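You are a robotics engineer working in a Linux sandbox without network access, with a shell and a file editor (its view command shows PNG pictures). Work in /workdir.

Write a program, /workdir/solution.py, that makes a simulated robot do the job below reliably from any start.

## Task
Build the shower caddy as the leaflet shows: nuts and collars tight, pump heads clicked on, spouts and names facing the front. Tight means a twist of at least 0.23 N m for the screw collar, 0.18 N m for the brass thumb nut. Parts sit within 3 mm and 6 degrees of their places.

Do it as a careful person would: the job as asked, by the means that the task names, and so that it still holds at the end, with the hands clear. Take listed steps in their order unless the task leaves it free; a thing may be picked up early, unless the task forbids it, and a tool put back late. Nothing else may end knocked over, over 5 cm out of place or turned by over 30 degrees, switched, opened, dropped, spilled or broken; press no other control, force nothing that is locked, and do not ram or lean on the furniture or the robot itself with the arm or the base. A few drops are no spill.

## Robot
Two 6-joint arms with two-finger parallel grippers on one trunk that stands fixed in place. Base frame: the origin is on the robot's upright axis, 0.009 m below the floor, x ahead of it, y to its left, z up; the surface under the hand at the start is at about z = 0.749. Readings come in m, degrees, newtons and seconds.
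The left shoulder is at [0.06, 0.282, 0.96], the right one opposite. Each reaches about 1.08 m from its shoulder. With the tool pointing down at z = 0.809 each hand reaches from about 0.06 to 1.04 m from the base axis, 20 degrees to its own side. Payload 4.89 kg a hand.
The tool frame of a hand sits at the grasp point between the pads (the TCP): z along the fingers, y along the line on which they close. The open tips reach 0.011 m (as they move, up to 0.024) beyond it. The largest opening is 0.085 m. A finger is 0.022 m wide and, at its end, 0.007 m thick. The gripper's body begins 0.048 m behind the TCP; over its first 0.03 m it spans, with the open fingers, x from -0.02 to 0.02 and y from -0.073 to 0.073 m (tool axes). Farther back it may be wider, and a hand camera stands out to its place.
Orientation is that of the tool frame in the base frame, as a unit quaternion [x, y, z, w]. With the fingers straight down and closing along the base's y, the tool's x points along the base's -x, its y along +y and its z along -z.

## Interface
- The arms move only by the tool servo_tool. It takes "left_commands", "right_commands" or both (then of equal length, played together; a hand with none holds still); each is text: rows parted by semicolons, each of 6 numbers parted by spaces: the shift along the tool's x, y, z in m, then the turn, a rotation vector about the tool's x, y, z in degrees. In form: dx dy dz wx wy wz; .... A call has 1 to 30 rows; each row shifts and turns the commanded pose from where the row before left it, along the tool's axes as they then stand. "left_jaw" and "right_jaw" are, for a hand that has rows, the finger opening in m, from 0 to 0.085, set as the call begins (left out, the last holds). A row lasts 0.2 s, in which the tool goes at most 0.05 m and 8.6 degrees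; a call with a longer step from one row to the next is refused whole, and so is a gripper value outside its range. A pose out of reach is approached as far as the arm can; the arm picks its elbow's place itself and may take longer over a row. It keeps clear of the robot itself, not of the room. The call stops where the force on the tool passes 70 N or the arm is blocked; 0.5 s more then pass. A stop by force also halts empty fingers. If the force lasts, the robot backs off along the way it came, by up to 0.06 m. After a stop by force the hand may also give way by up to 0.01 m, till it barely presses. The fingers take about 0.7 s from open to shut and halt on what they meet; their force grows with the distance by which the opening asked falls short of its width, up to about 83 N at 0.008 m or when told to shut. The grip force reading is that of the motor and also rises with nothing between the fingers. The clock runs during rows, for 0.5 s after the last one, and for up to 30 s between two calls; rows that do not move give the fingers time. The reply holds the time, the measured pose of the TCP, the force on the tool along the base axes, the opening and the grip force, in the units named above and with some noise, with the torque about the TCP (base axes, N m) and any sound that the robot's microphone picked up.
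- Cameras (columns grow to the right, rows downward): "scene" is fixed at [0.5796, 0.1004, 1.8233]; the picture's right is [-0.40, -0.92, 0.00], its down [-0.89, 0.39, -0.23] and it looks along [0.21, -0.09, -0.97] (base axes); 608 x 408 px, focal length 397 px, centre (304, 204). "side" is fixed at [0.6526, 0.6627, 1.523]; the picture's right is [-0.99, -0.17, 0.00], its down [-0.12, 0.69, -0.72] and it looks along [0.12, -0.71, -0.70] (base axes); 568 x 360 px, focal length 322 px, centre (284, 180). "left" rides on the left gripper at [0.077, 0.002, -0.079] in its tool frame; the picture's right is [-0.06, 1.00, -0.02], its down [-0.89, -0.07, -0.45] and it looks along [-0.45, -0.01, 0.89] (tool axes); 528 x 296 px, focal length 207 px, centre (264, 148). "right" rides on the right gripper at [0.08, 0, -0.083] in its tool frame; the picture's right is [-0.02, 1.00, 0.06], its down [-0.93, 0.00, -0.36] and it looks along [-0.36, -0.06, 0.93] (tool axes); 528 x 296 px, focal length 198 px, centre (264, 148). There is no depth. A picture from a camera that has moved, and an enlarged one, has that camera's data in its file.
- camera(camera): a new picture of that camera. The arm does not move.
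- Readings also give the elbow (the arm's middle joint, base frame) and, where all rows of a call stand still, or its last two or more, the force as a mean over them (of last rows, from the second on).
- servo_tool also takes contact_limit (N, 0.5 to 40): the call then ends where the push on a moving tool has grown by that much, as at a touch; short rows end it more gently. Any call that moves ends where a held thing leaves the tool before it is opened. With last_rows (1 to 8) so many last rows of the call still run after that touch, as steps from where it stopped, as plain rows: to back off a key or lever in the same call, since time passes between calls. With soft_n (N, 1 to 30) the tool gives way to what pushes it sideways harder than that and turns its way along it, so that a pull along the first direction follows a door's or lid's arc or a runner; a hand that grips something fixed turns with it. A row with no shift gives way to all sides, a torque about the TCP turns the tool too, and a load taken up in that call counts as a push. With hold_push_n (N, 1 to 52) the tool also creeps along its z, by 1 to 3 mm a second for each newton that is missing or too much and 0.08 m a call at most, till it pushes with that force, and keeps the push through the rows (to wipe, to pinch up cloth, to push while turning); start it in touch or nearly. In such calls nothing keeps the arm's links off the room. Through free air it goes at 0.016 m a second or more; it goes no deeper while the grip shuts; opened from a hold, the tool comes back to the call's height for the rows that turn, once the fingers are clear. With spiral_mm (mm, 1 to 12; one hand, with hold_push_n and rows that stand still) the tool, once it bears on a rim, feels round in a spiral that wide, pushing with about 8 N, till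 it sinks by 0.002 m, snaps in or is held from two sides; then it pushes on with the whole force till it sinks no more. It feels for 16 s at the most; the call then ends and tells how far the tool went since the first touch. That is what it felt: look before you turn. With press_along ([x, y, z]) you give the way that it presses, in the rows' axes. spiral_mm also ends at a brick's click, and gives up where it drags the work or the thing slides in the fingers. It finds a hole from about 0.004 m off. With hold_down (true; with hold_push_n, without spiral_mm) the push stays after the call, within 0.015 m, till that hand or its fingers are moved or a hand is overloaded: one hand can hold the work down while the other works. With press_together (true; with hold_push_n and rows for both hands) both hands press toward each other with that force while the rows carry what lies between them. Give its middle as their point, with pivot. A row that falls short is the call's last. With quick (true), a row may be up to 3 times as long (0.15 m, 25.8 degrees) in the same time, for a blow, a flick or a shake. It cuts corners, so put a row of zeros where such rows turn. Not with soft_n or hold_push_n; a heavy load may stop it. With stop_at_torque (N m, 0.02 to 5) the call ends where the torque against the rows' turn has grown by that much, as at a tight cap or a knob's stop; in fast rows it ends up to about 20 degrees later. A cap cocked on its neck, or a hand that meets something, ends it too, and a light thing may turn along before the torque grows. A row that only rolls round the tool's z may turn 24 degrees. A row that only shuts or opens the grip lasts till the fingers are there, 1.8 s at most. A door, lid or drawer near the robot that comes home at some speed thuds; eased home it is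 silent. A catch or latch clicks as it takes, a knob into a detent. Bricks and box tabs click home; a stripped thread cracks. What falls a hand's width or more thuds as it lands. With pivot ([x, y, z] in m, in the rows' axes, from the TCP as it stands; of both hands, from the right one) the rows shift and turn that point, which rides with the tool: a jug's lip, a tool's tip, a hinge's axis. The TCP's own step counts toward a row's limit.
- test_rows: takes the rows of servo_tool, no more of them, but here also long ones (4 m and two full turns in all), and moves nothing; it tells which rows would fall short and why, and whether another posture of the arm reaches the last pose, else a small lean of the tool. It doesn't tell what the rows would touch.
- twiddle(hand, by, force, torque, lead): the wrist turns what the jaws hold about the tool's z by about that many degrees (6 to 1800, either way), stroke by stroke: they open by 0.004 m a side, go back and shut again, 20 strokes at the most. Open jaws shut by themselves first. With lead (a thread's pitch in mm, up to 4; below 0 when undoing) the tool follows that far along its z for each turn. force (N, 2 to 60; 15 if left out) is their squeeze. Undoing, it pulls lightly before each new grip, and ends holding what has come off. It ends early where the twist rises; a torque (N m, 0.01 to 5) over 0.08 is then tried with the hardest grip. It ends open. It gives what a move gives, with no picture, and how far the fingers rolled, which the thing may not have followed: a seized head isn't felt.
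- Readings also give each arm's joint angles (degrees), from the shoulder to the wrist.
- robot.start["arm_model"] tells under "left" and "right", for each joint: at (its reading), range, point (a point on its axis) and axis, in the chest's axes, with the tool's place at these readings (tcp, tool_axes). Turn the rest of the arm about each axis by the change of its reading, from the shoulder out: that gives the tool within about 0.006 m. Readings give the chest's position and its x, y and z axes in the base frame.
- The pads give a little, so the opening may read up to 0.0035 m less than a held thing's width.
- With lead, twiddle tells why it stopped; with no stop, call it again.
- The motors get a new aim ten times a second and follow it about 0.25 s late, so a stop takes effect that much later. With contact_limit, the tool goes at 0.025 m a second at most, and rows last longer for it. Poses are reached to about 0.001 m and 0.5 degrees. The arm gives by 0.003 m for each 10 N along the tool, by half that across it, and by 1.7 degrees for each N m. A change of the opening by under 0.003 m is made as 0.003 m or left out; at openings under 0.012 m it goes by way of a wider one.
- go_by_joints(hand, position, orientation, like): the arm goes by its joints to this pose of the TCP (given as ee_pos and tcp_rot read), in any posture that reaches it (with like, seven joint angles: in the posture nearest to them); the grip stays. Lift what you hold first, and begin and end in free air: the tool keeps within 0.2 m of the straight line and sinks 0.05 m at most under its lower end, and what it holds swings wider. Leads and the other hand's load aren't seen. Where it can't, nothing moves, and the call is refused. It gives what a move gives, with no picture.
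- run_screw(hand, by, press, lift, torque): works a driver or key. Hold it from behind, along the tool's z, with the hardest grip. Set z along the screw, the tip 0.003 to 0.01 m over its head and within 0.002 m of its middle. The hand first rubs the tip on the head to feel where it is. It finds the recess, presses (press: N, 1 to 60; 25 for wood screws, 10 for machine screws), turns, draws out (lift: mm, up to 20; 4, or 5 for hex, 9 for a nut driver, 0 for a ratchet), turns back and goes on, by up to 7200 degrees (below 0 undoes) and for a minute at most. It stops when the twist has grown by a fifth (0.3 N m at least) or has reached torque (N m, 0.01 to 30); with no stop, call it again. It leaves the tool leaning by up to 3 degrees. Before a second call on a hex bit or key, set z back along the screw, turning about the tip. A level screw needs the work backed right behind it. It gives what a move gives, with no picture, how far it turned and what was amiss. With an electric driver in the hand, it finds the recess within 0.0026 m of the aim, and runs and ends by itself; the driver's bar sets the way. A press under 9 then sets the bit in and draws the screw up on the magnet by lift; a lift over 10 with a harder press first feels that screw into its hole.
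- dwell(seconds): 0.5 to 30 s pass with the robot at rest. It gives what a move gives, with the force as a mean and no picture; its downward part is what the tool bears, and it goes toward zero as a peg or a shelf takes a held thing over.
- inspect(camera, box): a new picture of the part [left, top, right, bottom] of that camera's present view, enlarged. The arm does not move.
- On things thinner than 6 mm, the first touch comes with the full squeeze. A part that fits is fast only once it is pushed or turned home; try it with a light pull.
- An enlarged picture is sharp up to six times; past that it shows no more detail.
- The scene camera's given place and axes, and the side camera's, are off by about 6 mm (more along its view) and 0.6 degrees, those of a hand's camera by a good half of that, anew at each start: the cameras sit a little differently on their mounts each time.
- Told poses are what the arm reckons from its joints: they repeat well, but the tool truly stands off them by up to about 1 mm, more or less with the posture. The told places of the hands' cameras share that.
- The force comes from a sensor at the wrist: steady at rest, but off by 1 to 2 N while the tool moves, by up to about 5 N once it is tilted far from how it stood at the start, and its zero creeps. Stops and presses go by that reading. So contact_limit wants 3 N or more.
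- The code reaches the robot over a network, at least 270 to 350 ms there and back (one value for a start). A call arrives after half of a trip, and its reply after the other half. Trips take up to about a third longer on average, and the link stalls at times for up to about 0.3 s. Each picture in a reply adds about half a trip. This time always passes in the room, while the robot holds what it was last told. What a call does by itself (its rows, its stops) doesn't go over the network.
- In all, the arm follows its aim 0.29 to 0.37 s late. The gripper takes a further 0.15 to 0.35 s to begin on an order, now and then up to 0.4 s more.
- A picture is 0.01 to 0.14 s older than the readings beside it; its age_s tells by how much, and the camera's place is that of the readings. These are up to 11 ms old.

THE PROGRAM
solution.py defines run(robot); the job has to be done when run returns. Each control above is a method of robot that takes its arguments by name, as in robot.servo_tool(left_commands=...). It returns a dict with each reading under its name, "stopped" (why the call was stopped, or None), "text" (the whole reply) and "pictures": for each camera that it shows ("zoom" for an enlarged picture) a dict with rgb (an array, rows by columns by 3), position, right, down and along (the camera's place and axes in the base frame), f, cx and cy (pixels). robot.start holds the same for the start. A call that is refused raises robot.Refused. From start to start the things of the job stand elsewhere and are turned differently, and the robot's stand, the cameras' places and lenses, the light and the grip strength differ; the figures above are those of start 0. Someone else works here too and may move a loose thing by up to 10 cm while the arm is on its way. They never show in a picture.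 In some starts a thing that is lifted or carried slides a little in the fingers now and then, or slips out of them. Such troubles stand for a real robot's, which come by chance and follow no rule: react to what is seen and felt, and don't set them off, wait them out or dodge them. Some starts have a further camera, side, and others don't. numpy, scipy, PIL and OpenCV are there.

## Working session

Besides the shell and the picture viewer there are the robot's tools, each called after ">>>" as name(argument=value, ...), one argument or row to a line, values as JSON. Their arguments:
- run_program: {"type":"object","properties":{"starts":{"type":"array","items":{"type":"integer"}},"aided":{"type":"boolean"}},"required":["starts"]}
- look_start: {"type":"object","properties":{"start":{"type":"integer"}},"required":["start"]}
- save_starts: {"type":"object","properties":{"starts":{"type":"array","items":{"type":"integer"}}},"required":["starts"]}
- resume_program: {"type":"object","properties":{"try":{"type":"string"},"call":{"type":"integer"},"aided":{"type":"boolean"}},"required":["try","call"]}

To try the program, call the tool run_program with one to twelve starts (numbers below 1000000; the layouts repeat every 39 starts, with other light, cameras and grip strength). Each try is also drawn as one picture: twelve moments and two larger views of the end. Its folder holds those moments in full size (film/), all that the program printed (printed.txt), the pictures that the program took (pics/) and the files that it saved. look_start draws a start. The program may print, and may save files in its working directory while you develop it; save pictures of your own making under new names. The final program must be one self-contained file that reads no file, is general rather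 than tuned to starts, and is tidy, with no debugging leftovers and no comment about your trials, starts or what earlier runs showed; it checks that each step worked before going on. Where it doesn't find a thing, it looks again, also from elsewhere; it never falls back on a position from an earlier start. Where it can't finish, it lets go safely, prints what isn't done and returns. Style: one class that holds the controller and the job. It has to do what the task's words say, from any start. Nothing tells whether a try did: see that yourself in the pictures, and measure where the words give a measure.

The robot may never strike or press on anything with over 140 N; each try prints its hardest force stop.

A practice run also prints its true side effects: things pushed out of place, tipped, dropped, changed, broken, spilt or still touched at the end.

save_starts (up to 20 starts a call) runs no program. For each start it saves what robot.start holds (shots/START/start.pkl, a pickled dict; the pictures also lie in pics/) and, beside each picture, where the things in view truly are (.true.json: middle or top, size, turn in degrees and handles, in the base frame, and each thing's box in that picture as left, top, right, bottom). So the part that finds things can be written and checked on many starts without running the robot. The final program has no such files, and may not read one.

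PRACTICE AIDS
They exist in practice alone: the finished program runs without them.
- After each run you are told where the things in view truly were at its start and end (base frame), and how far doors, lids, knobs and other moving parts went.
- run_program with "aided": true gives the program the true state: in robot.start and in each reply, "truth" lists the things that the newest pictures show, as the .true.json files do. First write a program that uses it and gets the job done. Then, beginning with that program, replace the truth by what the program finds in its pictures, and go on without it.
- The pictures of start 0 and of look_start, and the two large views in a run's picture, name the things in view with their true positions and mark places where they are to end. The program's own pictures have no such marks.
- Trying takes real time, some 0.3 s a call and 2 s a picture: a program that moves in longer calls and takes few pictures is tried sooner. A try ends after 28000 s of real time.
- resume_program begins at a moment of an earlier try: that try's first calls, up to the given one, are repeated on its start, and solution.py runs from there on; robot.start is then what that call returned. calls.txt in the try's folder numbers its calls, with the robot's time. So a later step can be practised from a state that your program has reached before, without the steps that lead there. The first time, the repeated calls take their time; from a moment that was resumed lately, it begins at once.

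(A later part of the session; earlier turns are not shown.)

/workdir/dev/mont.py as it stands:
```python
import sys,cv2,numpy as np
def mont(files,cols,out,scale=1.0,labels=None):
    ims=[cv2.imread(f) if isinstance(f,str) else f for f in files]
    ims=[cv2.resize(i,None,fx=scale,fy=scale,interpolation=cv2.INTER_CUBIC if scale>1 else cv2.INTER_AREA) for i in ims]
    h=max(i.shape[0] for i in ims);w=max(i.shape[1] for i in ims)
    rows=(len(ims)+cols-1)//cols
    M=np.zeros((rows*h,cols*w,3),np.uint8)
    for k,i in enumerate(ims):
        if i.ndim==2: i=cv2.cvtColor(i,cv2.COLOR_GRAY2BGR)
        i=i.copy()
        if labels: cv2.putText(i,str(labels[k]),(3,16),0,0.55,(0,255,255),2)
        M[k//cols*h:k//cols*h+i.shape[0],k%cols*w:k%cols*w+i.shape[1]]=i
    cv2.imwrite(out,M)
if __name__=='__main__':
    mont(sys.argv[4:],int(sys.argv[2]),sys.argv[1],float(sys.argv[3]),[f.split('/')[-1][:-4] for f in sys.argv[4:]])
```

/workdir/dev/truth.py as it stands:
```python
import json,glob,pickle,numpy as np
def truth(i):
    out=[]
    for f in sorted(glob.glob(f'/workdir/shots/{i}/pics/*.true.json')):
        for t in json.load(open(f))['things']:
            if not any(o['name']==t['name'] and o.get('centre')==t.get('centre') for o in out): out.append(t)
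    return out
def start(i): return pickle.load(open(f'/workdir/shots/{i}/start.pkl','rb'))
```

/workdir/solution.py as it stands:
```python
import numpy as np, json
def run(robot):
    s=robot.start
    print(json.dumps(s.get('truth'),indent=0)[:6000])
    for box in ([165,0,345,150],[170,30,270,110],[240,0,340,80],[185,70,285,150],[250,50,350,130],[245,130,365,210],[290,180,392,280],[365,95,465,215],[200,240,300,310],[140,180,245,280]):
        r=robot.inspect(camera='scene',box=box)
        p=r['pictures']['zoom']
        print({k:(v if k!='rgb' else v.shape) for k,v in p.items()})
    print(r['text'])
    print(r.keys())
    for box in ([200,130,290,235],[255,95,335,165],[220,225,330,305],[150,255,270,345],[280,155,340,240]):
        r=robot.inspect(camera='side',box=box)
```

View /workdir/view/a.png

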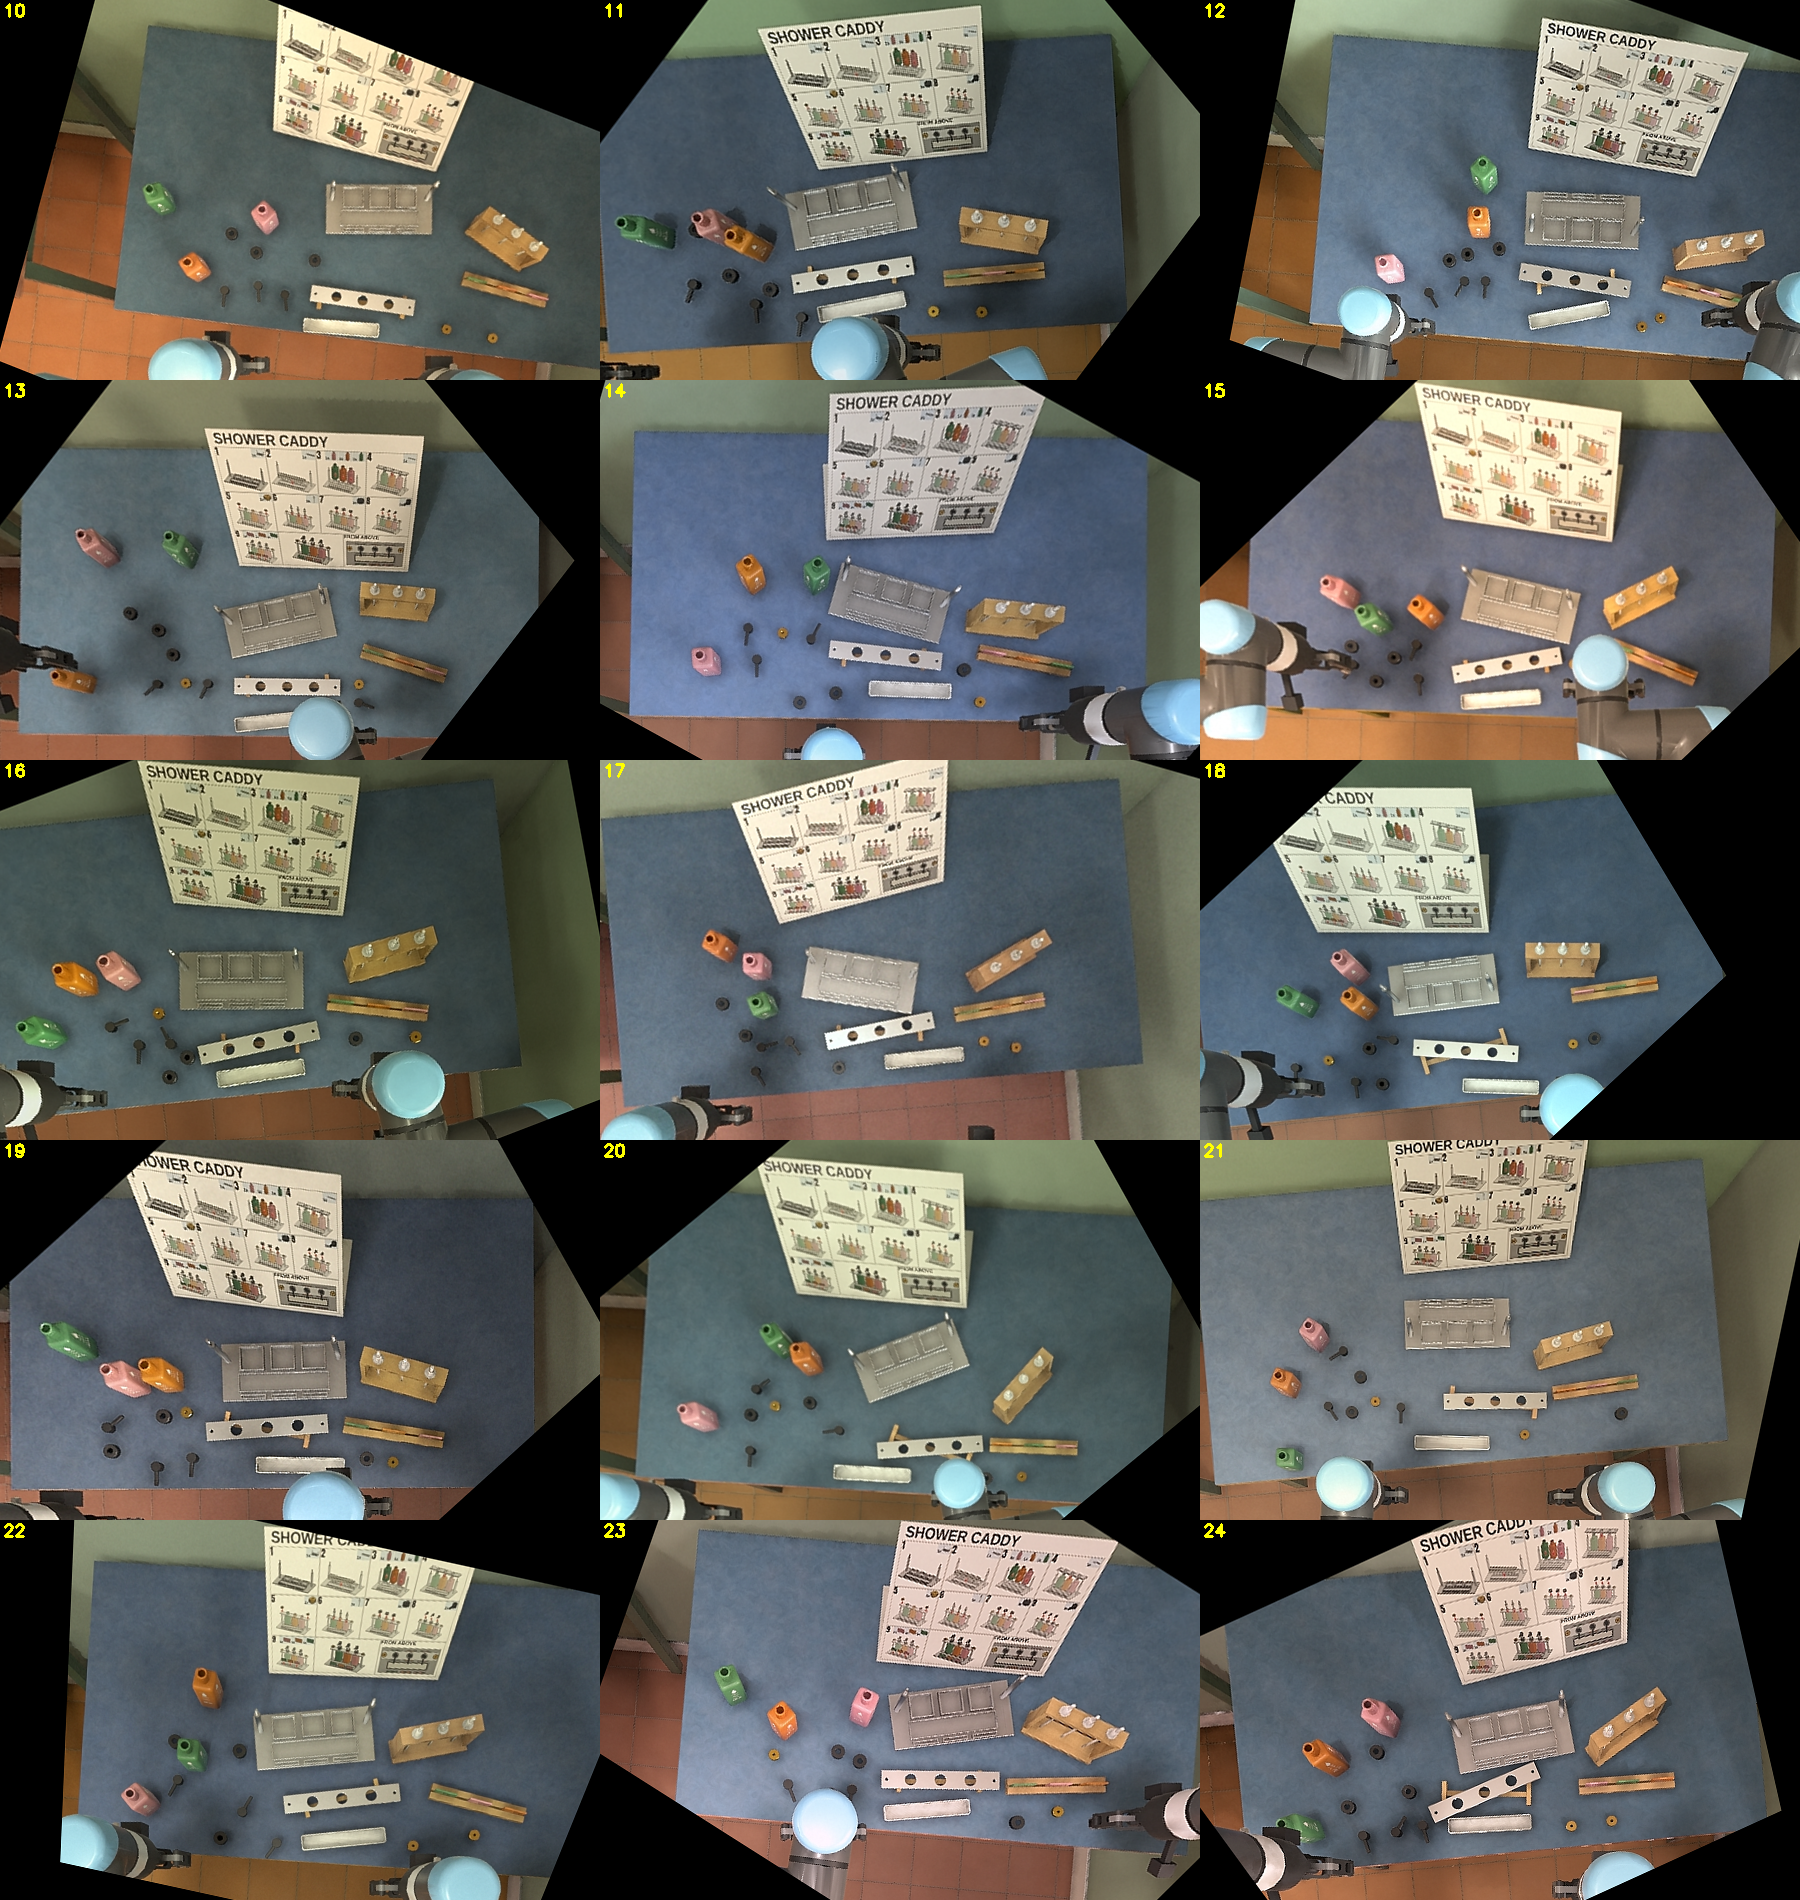

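View /workdir/view/b.png

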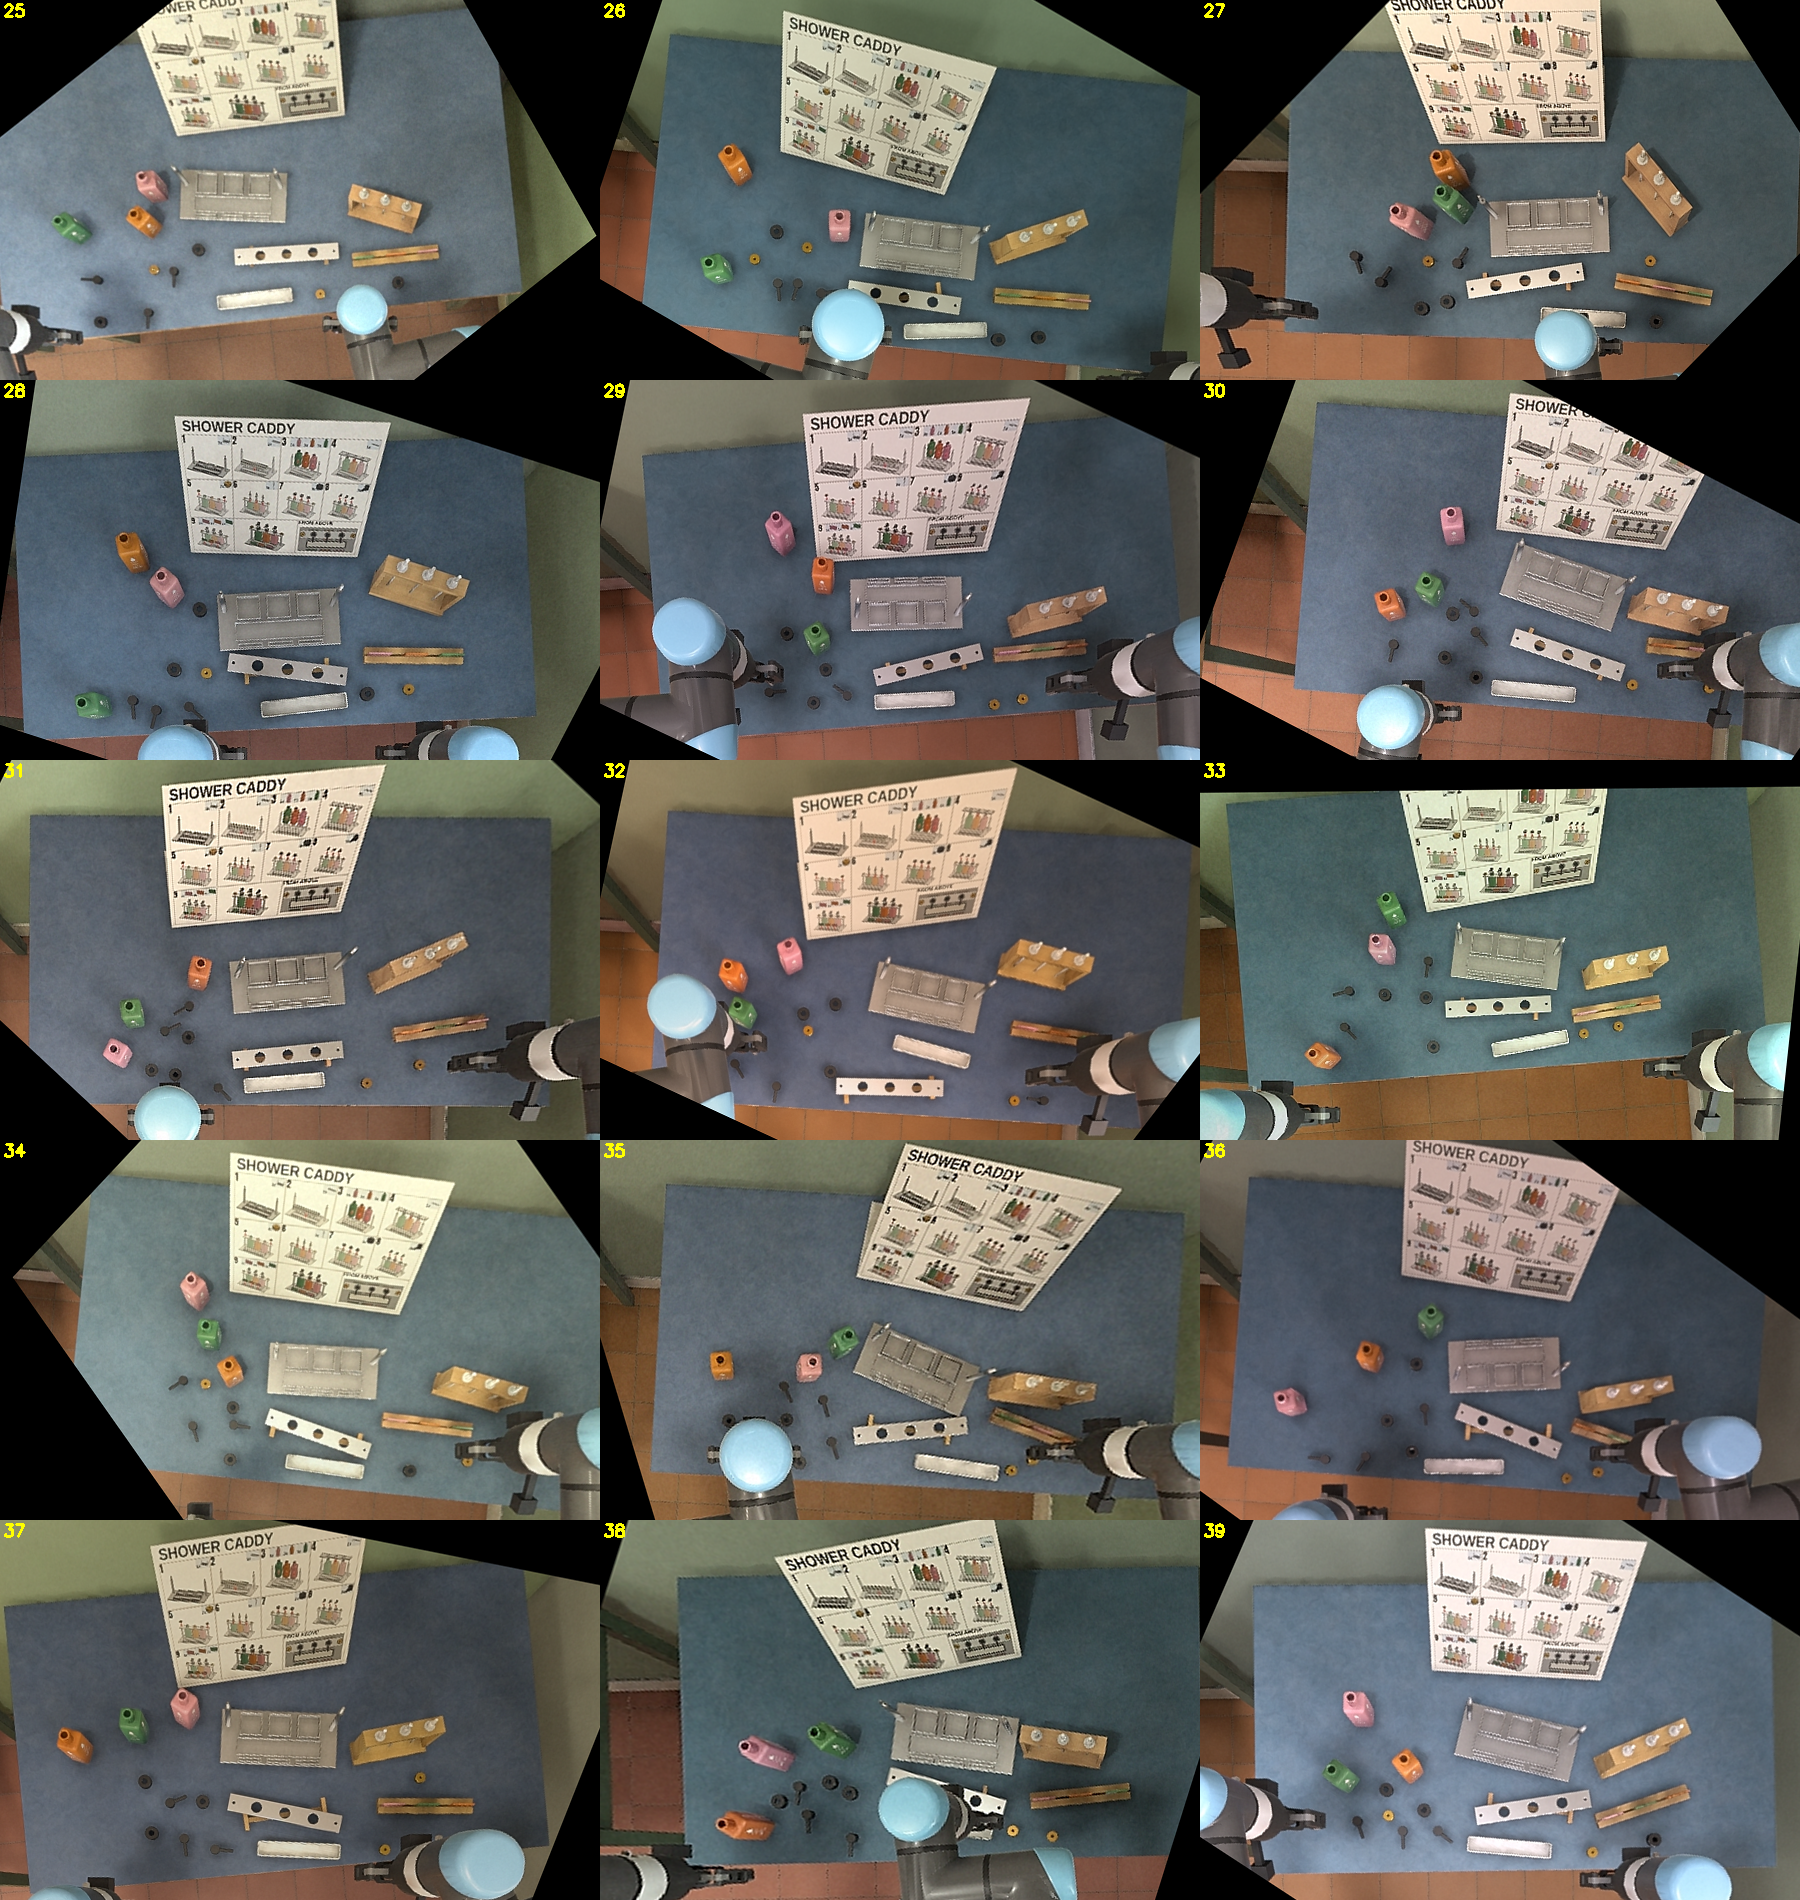

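```bash
cd /workdir
python3 - <<'E'
import sys; sys.path.insert(0,'dev')
from truth import *
for i in range(40):
    T=truth(i); z=T[0]['foot_top_z'][0]; s=T[0]['size'][0]/.285
    P=[t for t in T if 'dip' in t['name']]
    c=np.array([t['centre'] for t in P])
    N=[t for t in T if 'name' in t['name']]
    print(i,round(s,3),[round((t['foot_top_z'][0]-z)/s,3) for t in P],[t['tilt'] for t in P],np.round(sorted(np.linalg.norm(c[[0,1,2]]-c[[1,2,0]],axis=1)/s),3),[t['yaw'] for t in N],[round((t['foot_top_z'][0]-z)/s,3) for t in N], [t['yaw'] for t in T if 'head' in t['name']],start(i)['chest position'])
from collections import defaultdict
D=defaultdict(list)
for i in range(39):
    T=truth(i); z=T[0]['foot_top_z'][0]; s=T[0]['size'][0]/.285
    for t in T: D[t['name']].append(np.r_[t['size'],np.array(t['foot_top_z'])-z]/s)
for n,v in D.items(): print(n,np.round(np.mean(v,0)*1000,1),np.round(np.std(v,0)*1000,2))
E
```

```text
0 1.028 [0.01, 0.01, 0.01] [0, 0, 0] [0.055 0.055 0.11 ] [-71.0, -71.0, 109.0] [0.006, 0.006, 0.006] [-39.0, -88.0] [0.0, 0.0, 0.9601]
1 0.989 [0.01, 0.009, 0.009] [0, 0, 0] [0.055 0.056 0.112] [-109.0, -109.0, 72.0] [0.006, 0.006, 0.006] [-82.0, -140.0] [-0.0001, -0.0002, 0.9599]
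2 0.958 [0.01, 0.01, 0.01] [0, 0, 0] [0.054 0.056 0.11 ] [81.0, 81.0, 82.0] [0.006, 0.006, 0.006] [-71.0, 91.0] [0.0, -0.0002, 0.96]
3 0.926 [0.01, 0.01, 0.01] [0, 0, 0] [0.055 0.056 0.111] [89.0, 89.0, 89.0] [0.005, 0.005, 0.005] [-100.0, -148.0] [-0.0, 0.0, 0.9599]
4 1.0 [0.01, 0.01, 0.01] [0, 0, 0] [0.055 0.056 0.11 ] [107.0, 107.0, 107.0] [0.006, 0.006, 0.006] [-52.0, 87.0] [-0.0, -0.0001, 0.96]
5 1.077 [0.009, 0.009, 0.009] [0, 0, 0] [0.054 0.069 0.121] [-65.0, -65.0, 115.0] [0.006, 0.006, 0.006] [79.0, 84.0] [-0.0001, 0.0002, 0.9601]
6 0.979 [0.009, 0.009, 0.009] [1, 0, 0] [0.054 0.056 0.11 ] [-81.0, 98.0, -82.0] [0.005, 0.005, 0.005] [-75.0, -90.0] [-0.0003, -0.0001, 0.96]
7 0.951 [0.009, 0.009, 0.009] [0, 0, 0] [0.055 0.055 0.11 ] [87.0, 87.0, 87.0] [0.005, 0.005, 0.005] [-88.0, -104.0] [-0.0, -0.0001, 0.9599]
8 1.063 [0.01, 0.01, 0.01] [0, 0, 0] [0.055 0.056 0.111] [92.0, -88.0, -88.0] [0.006, 0.006, 0.006] [-89.0, -90.0] [0.0, -0.0, 0.9599]
9 0.993 [0.009, 0.009, 0.009] [0, 0, 0] [0.055 0.055 0.111] [76.0, 76.0, 76.0] [0.005, 0.005, 0.005] [-88.0, -109.0] [-0.0002, 0.0002, 0.9599]
10 0.933 [0.01, 0.01, 0.01] [0, 0, 0] [0.055 0.055 0.11 ] [-105.0, -104.0, 75.0] [0.006, 0.006, 0.006] [-84.0, -87.0] [0.0, 0.0001, 0.96]
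11 1.077 [0.009, 0.01, 0.009] [0, 0, 0] [0.054 0.055 0.11 ] [-84.0, -84.0, 96.0] [0.006, 0.006, 0.006] [-98.0, -84.0] [0.0001, 0.0, 0.96]
12 0.989 [0.01, 0.01, 0.01] [0, 0, 0] [0.055 0.056 0.111] [76.0, 76.0, 76.0] [0.006, 0.006, 0.006] [-95.0, -121.0] [-0.0001, 0.0001, 0.96]
13 0.94 [0.011, 0.011, 0.011] [0, 0, 0] [0.054 0.056 0.11 ] [-107.0, 73.0, -107.0] [0.006, 0.006, 0.006] [-19.0, -116.0] [-0.0002, -0.0001, 0.96]
14 1.007 [0.01, 0.01, 0.01] [1, 0, 0] [0.055 0.055 0.11 ] [79.0, -101.0, -101.0] [0.006, 0.006, 0.006] [60.0, -90.0] [-0.0001, 0.0001, 0.96]
15 0.965 [0.009, 0.009, 0.009] [0, 0, 0] [0.055 0.056 0.11 ] [-113.0, 68.0, 68.0] [0.006, 0.006, 0.006] [-83.0, -111.0] [0.0, 0.0, 0.9599]
16 1.077 [0.009, 0.009, 0.009] [0, 0, 0] [0.055 0.056 0.11 ] [-96.0, 84.0, -96.0] [0.006, 0.006, 0.006] [23.0, 119.0] [-0.0, 0.0, 0.96]
17 0.965 [0.01, 0.01, 0.01] [0, 0, 0] [0.054 0.056 0.11 ] [-80.0, 100.0, -80.0] [0.006, 0.006, 0.006] [-53.0, 17.0] [0.0001, 0.0001, 0.9602]
18 0.923 [0.01, 0.01, 0.01] [0, 0, 0] [0.055 0.055 0.111] [-82.0, 98.0, -82.0] [0.007, 0.007, 0.007] [170.0, -83.0] [0.0001, -0.0001, 0.9601]
19 1.07 [0.01, 0.01, 0.01] [0, 0, 0] [0.055 0.056 0.111] [80.0, -100.0, -100.0] [0.006, 0.006, 0.006] [-94.0, -91.0] [0.0001, 0.0001, 0.9601]
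20 0.93 [0.011, 0.011, 0.011] [0, 0, 0] [0.055 0.055 0.11 ] [88.0, 88.0, 88.0] [0.006, 0.006, 0.006] [36.0, -172.0] [-0.0001, 0.0001, 0.9601]
21 0.926 [0.01, 0.01, 0.01] [0, 0, 0] [0.055 0.055 0.11 ] [-81.0, 99.0, 99.0] [0.005, 0.005, 0.005] [-90.0, -147.0] [0.0001, 0.0, 0.96]
22 1.032 [0.011, 0.011, 0.011] [0, 0, 0] [0.055 0.056 0.111] [75.0, 75.0, 75.0] [0.006, 0.006, 0.006] [-126.0, -119.0] [-0.0001, 0.0001, 0.9601]
23 1.056 [0.01, 0.01, 0.01] [0, 0, 0] [0.055 0.055 0.11 ] [-89.0, -89.0, 91.0] [0.007, 0.007, 0.007] [-98.0, -140.0] [-0.0001, -0.0, 0.96]
24 1.018 [0.01, 0.01, 0.01] [0, 0, 0] [0.055 0.055 0.11 ] [95.0, 95.0, 94.0] [0.006, 0.006, 0.006] [-74.0, 60.0] [0.0, -0.0, 0.9599]
25 0.926 [0.01, 0.01, 0.01] [0, 0, 0] [0.055 0.055 0.11 ] [-84.0, 95.0, -84.0] [0.006, 0.006, 0.006] [-89.0, -92.0] [-0.0, -0.0, 0.9599]
26 1.004 [0.01, 0.01, 0.01] [0, 0, 0] [0.055 0.055 0.11 ] [-94.0, 86.0, -94.0] [0.006, 0.006, 0.006] [7.0, -106.0] [-0.0001, 0.0001, 0.9599]
27 1.056 [0.01, 0.01, 0.01] [0, 0, 0] [0.055 0.055 0.11 ] [79.0, 79.0, 79.0] [0.007, 0.007, 0.007] [55.0, 57.0] [-0.0, 0.0, 0.9601]
28 1.074 [0.01, 0.01, 0.01] [0, 0, 0] [0.055 0.056 0.111] [89.0, -91.0, -91.0] [0.006, 0.006, 0.006] [-41.0, -104.0] [-0.0002, 0.0001, 0.96]
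29 0.965 [0.01, 0.01, 0.01] [0, 0, 0] [0.055 0.056 0.11 ] [96.0, 96.0, 96.0] [0.006, 0.006, 0.006] [143.0, 5.0] [0.0001, 0.0, 0.96]
30 1.021 [0.01, 0.01, 0.01] [0, 0, 0] [0.056 0.057 0.112] [84.0, 84.0, 84.0] [0.006, 0.006, 0.006] [-50.0, 140.0] [-0.0001, -0.0001, 0.9599]
31 0.979 [0.01, 0.01, 0.01] [0, 0, 0] [0.055 0.055 0.11 ] [-82.0, 98.0, -82.0] [0.006, 0.006, 0.006] [-45.0, 25.0] [0.0, 0.0001, 0.9599]
32 0.937 [0.01, 0.01, 0.01] [0, 0, 0] [0.055 0.055 0.11 ] [80.0, -100.0, -100.0] [0.006, 0.006, 0.006] [171.0, -99.0] [-0.0002, -0.0, 0.96]
33 0.937 [0.011, 0.011, 0.011] [0, 0, 0] [0.055 0.055 0.111] [100.0, -81.0, -81.0] [0.006, 0.006, 0.006] [-164.0, -98.0] [0.0002, -0.0001, 0.9599]
34 0.94 [0.011, 0.011, 0.011] [0, 0, 0] [0.055 0.056 0.111] [84.0, -97.0, -97.0] [0.006, 0.006, 0.006] [-9.0, -147.0] [0.0001, 0.0001, 0.96]
35 1.007 [0.01, 0.01, 0.01] [0, 0, 0] [0.055 0.056 0.112] [69.0, 69.0, 69.0] [0.006, 0.006, 0.006] [-72.0, -65.0] [-0.0002, 0.0001, 0.9601]
36 0.958 [0.01, 0.01, 0.01] [0, 0, 0] [0.055 0.055 0.11 ] [-109.0, 71.0, -110.0] [0.006, 0.006, 0.006] [-85.0, -121.0] [-0.0001, 0.0, 0.96]
37 1.007 [0.01, 0.01, 0.01] [1, 0, 0] [0.056 0.056 0.111] [90.0, 90.0, 90.0] [0.006, 0.006, 0.006] [-4.0, -83.0] [0.0, 0.0002, 0.9601]
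38 1.067 [0.01, 0.01, 0.01] [0, 0, 0] [0.055 0.056 0.111] [96.0, 96.0, 96.0] [0.007, 0.007, 0.007] [-95.0, -87.0] [-0.0001, -0.0001, 0.9602]
39 1.028 [0.01, 0.01, 0.01] [0, 0, 0] [0.055 0.055 0.11 ] [-71.0, -71.0, 109.0] [0.006, 0.006, 0.006] [-39.0, -88.0] [0.0002, -0.0, 0.96]
caddy base [285.  132.5 130.5   0.  130.6] [0.   0.31 0.28 0.   0.45]
green caddy bottle [ 4.830e+01  4.830e+01  1.234e+02 -1.000e-01  1.234e+02] [0.31 0.31 0.28 0.22 0.4 ]
dip tube pump [ 23.3  23.3 140.7  10.  150.6] [0.31 0.31 0.35 0.47 0.39]
green name plate [52.2  4.  28.   6.  34.1] [0.29 0.21 0.25 0.42 0.53]
orange caddy bottle [ 4.830e+01  4.830e+01  1.234e+02 -1.000e-01  1.234e+02] [0.31 0.31 0.28 0.22 0.4 ]
orange name plate [52.2  4.  28.   6.  34.1] [0.29 0.21 0.25 0.42 0.53]
pink caddy bottle [ 4.830e+01  4.830e+01  1.234e+02 -1.000e-01  1.234e+02] [0.31 0.31 0.28 0.22 0.4 ]
pink name plate [52.2  4.  28.   6.  34.1] [0.29 0.21 0.25 0.42 0.53]
lock plate [277.1  42.1   6.1  12.2  18.2] [0.46 0.32 0.31 1.12 1.14]
white drip tray [ 2.007e+02  3.610e+01  1.800e+01 -1.000e-01  1.800e+01] [0.3  0.29 0.28 0.22 0.45]
screw collar [31. 31. 15.  0. 15.] [0.26 0.26 0.25 0.28 0.38]
pump head [24.1 56.2 19.6 -0.  19.6] [0.3  0.3  0.26 0.23 0.37]
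```

```bash
cd /workdir
cat > dev/lib0.py <<'E'
import numpy as np, time, os, pickle
from scipy.spatial.transform import Rotation as Rot
DOWN=np.array([[-1.,0,0],[0,1,0],[0,0,-1]])
def rz(a): return Rot.from_euler('z',a,degrees=True).as_matrix()
def ry(a): return Rot.from_euler('y',a,degrees=True).as_matrix()
def rx(a): return Rot.from_euler('x',a,degrees=True).as_matrix()
def ori(yaw=0,tilt=0,roll=0): return rz(yaw)@ry(-tilt)@rx(roll)@DOWN
class B:
    def __init__(s,robot):
        s.r=robot; s.last=dict(robot.start); s.n=0
    def pose(s,h): return np.array(s.last[h+'_ee_pos']),Rot.from_quat(s.last[h+'_tcp_rot']).as_matrix()
    def call(s,name,**k):
        t=time.time(); r=getattr(s.r,name)(**k); s.last.update(r); s.dt=time.time()-t; return r
    def show(s,h,tag=''):
        L=s.last; p,R=s.pose(h)
        print(tag,'t',L['time_s'],'real %.2f'%s.dt,h,np.round(p,4),np.round(Rot.from_matrix(R@DOWN.T).as_euler('ZYX',degrees=True),2),'F',L[h+'_contact_force'],'T',L[h+'_wrist_torque'],'gap',L[h+'_finger_gap'],L[h+'_gripper_force'],L[h+'_joint angles'],L['stopped'],[l for l in L['text'].split('\n') if not l.startswith(('left_','right_','chest','time_s'))])
    def rows(s,p0,R0,p,R,v=.04,w=8):
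        rv=Rot.from_matrix(R0.T@R).as_rotvec(degrees=True)
        n=max(1,int(np.ceil(max(np.linalg.norm(p-p0)/v,np.linalg.norm(rv)/w))))
        out=[]
        for i in range(n):
            Ri=R0@Rot.from_rotvec(rv*i/n,degrees=True).as_matrix()
            out.append(np.r_[Ri.T@(p-p0)/n,rv/n])
        return out
    def send(s,h,rows,jaw=None,**k):
        for i in range(0,len(rows),30):
            a={h+'_commands':'; '.join(' '.join('%.6f'%x for x in r) for r in rows[i:i+30])}
            if jaw is not None: a[h+'_jaw']=jaw
            r=s.call('servo_tool',**a,**k)
            if r['stopped']: break
        return r
    def go(s,h,p,R=None,v=.04,w=8,jaw=None,still=0,**k):
        p0,R0=s.pose(h)
        return s.send(h,s.rows(p0,R0,np.array(p,float),R0 if R is None else R,v,w)+[np.zeros(6)]*still,jaw,**k)
    def by(s,h,d,**k): return s.go(h,s.pose(h)[0]+d,**k)
    def jaw(s,h,j,n=1): return s.send(h,[np.zeros(6)]*n,j)
    def cam(s,c):
        r=s.call('camera',camera=c); return r['pictures'][c]
    def zoom(s,c,P,z,pic=None):
        pic=pic or s.cam(c); u,v=proj(pic,P); H,W=pic['rgb'].shape[:2]; w,h=W/z/2,H/z/2
        u=np.clip(u,w,W-w); v=np.clip(v,h,H-h)
        return s.call('inspect',camera=c,box=[int(u-w),int(v-h),int(u+w),int(v+h)])['pictures']['zoom']
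def proj(p,P):
    d=np.asarray(P)-p['position']; z=d@p['along']
    return np.stack([p['cx']+p['f']*(d@p['right'])/z,p['cy']+p['f']*(d@p['down'])/z],-1)
E
cat > dev/e1.py <<'E'
def run(robot):
    print(os.getcwd(), os.path.exists('/workdir/dev/lib0.py'), [m for m in dir(robot) if m[0]!='_'])
    b=B(robot)
    r=b.go('left',[.6,.45,1.1]); print(r['text']); print(r.keys(), r['pictures'].keys()); b.show('left')
    h='right'
    r=b.go(h,[.85,-.05,.95],ori(10,10)); b.show(h)
    b.jaw(h,.085,3); b.show(h)
    pic=b.cam(h); print('cam',b.dt, b.last['text'])
    b.zoom(h,[.898,-.05,.76],2,pic); print('zoom',b.dt)
    b.jaw(h,.0); b.show(h); b.cam(h)
    b.jaw(h,.03); b.show(h); b.cam(h)
    r=b.call('test_rows',right_commands='-0.1 0 0 0 0 0; -0.1 0 0 0 0 0'); print(r['text'])
    r=b.go(h,[.80,-.05,.90],ori(-13,20)); b.show(h); pic=b.cam(h)
    r=b.go(h,[.70,-.20,.95],ori(0,0),jaw=0); b.show(h)
    r=b.go(h,[.62,-.30,.80],ori(0,0)); b.show(h)
    r=b.go(h,[.62,-.30,.76],contact_limit=4,v=.002); b.show(h,'touch')
    b.jaw(h,.0,4); b.show(h,'still')
    b.send(h,[[0,0,.001,0,0,0]]+[np.zeros(6)]*3); b.show(h,'1mm')
    b.send(h,[[0,0,.001,0,0,0]]+[np.zeros(6)]*3); b.show(h,'1mm')
    b.send(h,[[0,0,.001,0,0,0]]+[np.zeros(6)]*3); b.show(h,'1mm')
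    b.send(h,[np.zeros(6)]*3); b.show(h,'0')
    b.call('dwell',seconds=5); b.show(h,'dwell')
    b.send(h,[[0,0,-.01,0,0,0]]+[np.zeros(6)]*3); b.show(h,'-10mm')
    b.call('dwell',seconds=30); b.show(h,'dwell')
    open('x.txt','w').write('hi')
E
cat dev/lib0.py dev/e1.py > solution.py
```

```text
(no output)
```

>>> run_program(
  starts=[0],
)

```text
start 0: the program ran to its end; ended at 71 s after 23 calls; force stops 0; side effects: none; picture: runs/004_start0/film.png
truly, at the start (base frame, m): caddy base middle [0.898, -0.05, 0.816], turned -103.0 degrees; green caddy bottle middle [0.801, 0.374, 0.813], turned 141.0 degrees; dip tube pump middle [0.847, -0.282, 0.832], turned -121.0 degrees; green name plate middle [0.738, -0.358, 0.77], turned -71.0 degrees; orange caddy bottle middle [0.825, 0.216, 0.813], turned -49.0 degrees; dip tube pump middle [0.869, -0.334, 0.832], turned 146.0 degrees; orange name plate middle [0.765, -0.439, 0.77], turned -71.0 degrees; pink caddy bottle middle [0.96, 0.333, 0.813], turned -91.0 degrees; dip tube pump middle [0.891, -0.386, 0.832], turned 96.0 degrees; pink name plate middle [0.711, -0.277, 0.77], turned 109.0 degrees; lock plate middle [0.734, -0.087, 0.764], turned -81.0 degrees; white drip tray middle [0.635, -0.028, 0.758], turned -95.0 degrees; screw collar middle [0.727, 0.182, 0.757], turned -94.0 degrees; pump head middle [0.665, 0.134, 0.759], turned -39.0 degrees; screw collar middle [0.655, -0.388, 0.757], turned -75.0 degrees; pump head middle [0.659, 0.233, 0.759], turned -88.0 degrees
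truly, at the end (base frame, m): caddy base middle [0.898, -0.05, 0.816], turned -103.0 degrees; green caddy bottle middle [0.801, 0.374, 0.813], turned 141.0 degrees; dip tube pump middle [0.847, -0.282, 0.832], turned -121.0 degrees; green name plate middle [0.738, -0.358, 0.77], turned -71.0 degrees; orange caddy bottle middle [0.825, 0.216, 0.813], turned -49.0 degrees; dip tube pump middle [0.869, -0.334, 0.832], turned 146.0 degrees; orange name plate middle [0.765, -0.439, 0.77], turned -71.0 degrees; pink caddy bottle middle [0.96, 0.333, 0.813], turned -91.0 degrees; dip tube pump middle [0.891, -0.386, 0.832], turned 96.0 degrees; pink name plate middle [0.711, -0.277, 0.77], turned 109.0 degrees; lock plate middle [0.734, -0.087, 0.764], turned -81.0 degrees; white drip tray middle [0.635, -0.028, 0.758], turned -95.0 degrees; screw collar middle [0.727, 0.182, 0.757], turned -94.0 degrees; pump head middle [0.665, 0.134, 0.759], turned -39.0 degrees; screw collar middle [0.655, -0.388, 0.757], turned -75.0 degrees; pump head middle [0.659, 0.233, 0.759], turned -88.0 degrees
3, -1.4] None ["right joints allow a turn about the tool's z of: [170.0, -170.0]"]
touch t 23.3 real 2.91 right [ 0.6193 -0.2999  0.7732] [-0.12  0.23 -0.34] F [0.4, 0.2, 0.4] T [-0.02, -0.01, 0.0] gap 0.0 66.8 [-1.3, 30.7, 0.0, 111.5, 142.0, 90.3, -1.2] stopped in row 16 (right hand): the force on the tool changed by as much as was asked; the commanded pose now lies on the row's line, as far along as the tool got ["right joints allow a turn about the tool's z of: [170.0, -170.0]", "stopped in row 16 (right hand): the force on the tool changed by as much as was asked; the commanded pose now lies on the row's line, as far along as the tool got"]
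still t 25.1 real 1.44 right [ 0.6193 -0.2999  0.7732] [-0.12  0.23 -0.34] F [-0.1, -0.1, 0.2] T [0.01, -0.05, 0.01] gap 0.0 66.1 [-1.3, 30.7, 0.0, 111.5, 142.0, 90.3, -1.2] None ["right joints allow a turn about the tool's z of: [170.0, -170.0]"]
1mm t 26.9 real 1.27 right [ 0.6198 -0.3001  0.7732] [-0.12  0.23 -0.34] F [-0.5, 0.1, 2.7] T [-0.02, -0.06, 0.02] gap 0.0 66.9 [-1.3, 30.8, 0.0, 111.4, 142.0, 90.3, -1.2] None ["right joints allow a turn about the tool's z of: [170.0, -170.0]"]
1mm t 28.7 real 1.27 right [ 0.6198 -0.3001  0.7732] [-0.11  0.11 -0.34] F [-1.3, 0.3, 5.2] T [-0.05, -0.05, 0.03] gap 0.0 66.2 [-1.3, 30.8, 0.0, 111.4, 142.1, 90.3, -1.2] None ["right joints allow a turn about the tool's z of: [170.0, -170.0]"]
1mm t 30.4 real 1.48 right [ 0.6198 -0.3     0.7732] [-0.11  0.11 -0.34] F [-2.0, 0.1, 7.5] T [-0.04, -0.04, 0.01] gap 0.0 66.6 [-1.3, 30.8, 0.0, 111.4, 142.1, 90.3, -1.2] None ["right joints allow a turn about the tool's z of: [170.0, -170.0]"]
0 t 31.9 real 1.20 right [ 0.6198 -0.3     0.7732] [-0.11  0.11 -0.34] F [-2.1, -0.1, 7.6] T [-0.02, -0.07, 0.02] gap 0.0 66.0 [-1.3, 30.8, 0.0, 111.4, 142.1, 90.3, -1.2] None ["right joints allow a turn about the tool's z of: [170.0, -170.0]"]
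dwell t 37.9 real 4.25 right [ 0.6198 -0.3     0.7732] [-0.11  0.11 -0.34] F [-1.9, 0.1, 7.6] T [-0.05, -0.01, 0.0] gap 0.0 66.4 [-1.3, 30.8, 0.0, 111.4, 142.1, 90.3, -1.2] None []
-10mm t 39.7 real 1.41 right [ 0.62   -0.3002  0.7802] [-0.12  0.23 -0.34] F [-0.2, 0.6, -0.2] T [-0.08, -0.04, -0.01] gap 0.0 66.2 [-1.3, 30.0, 0.0, 111.2, 141.0, 90.3, -1.2] None ["right joints allow a turn about the tool's z of: [170.0, -170.0]"]
dwell t 70.5 real 21.79 right [ 0.62   -0.3001  0.7802] [-0.12  0.23 -0.34] F [-0.2, 0.4, -0.1] T [-0.05, -0.06, -0.01] gap 0.0 66.2 [-1.3, 30.0, 0.0, 111.2, 141.0, 90.3, -1.2] None []
```

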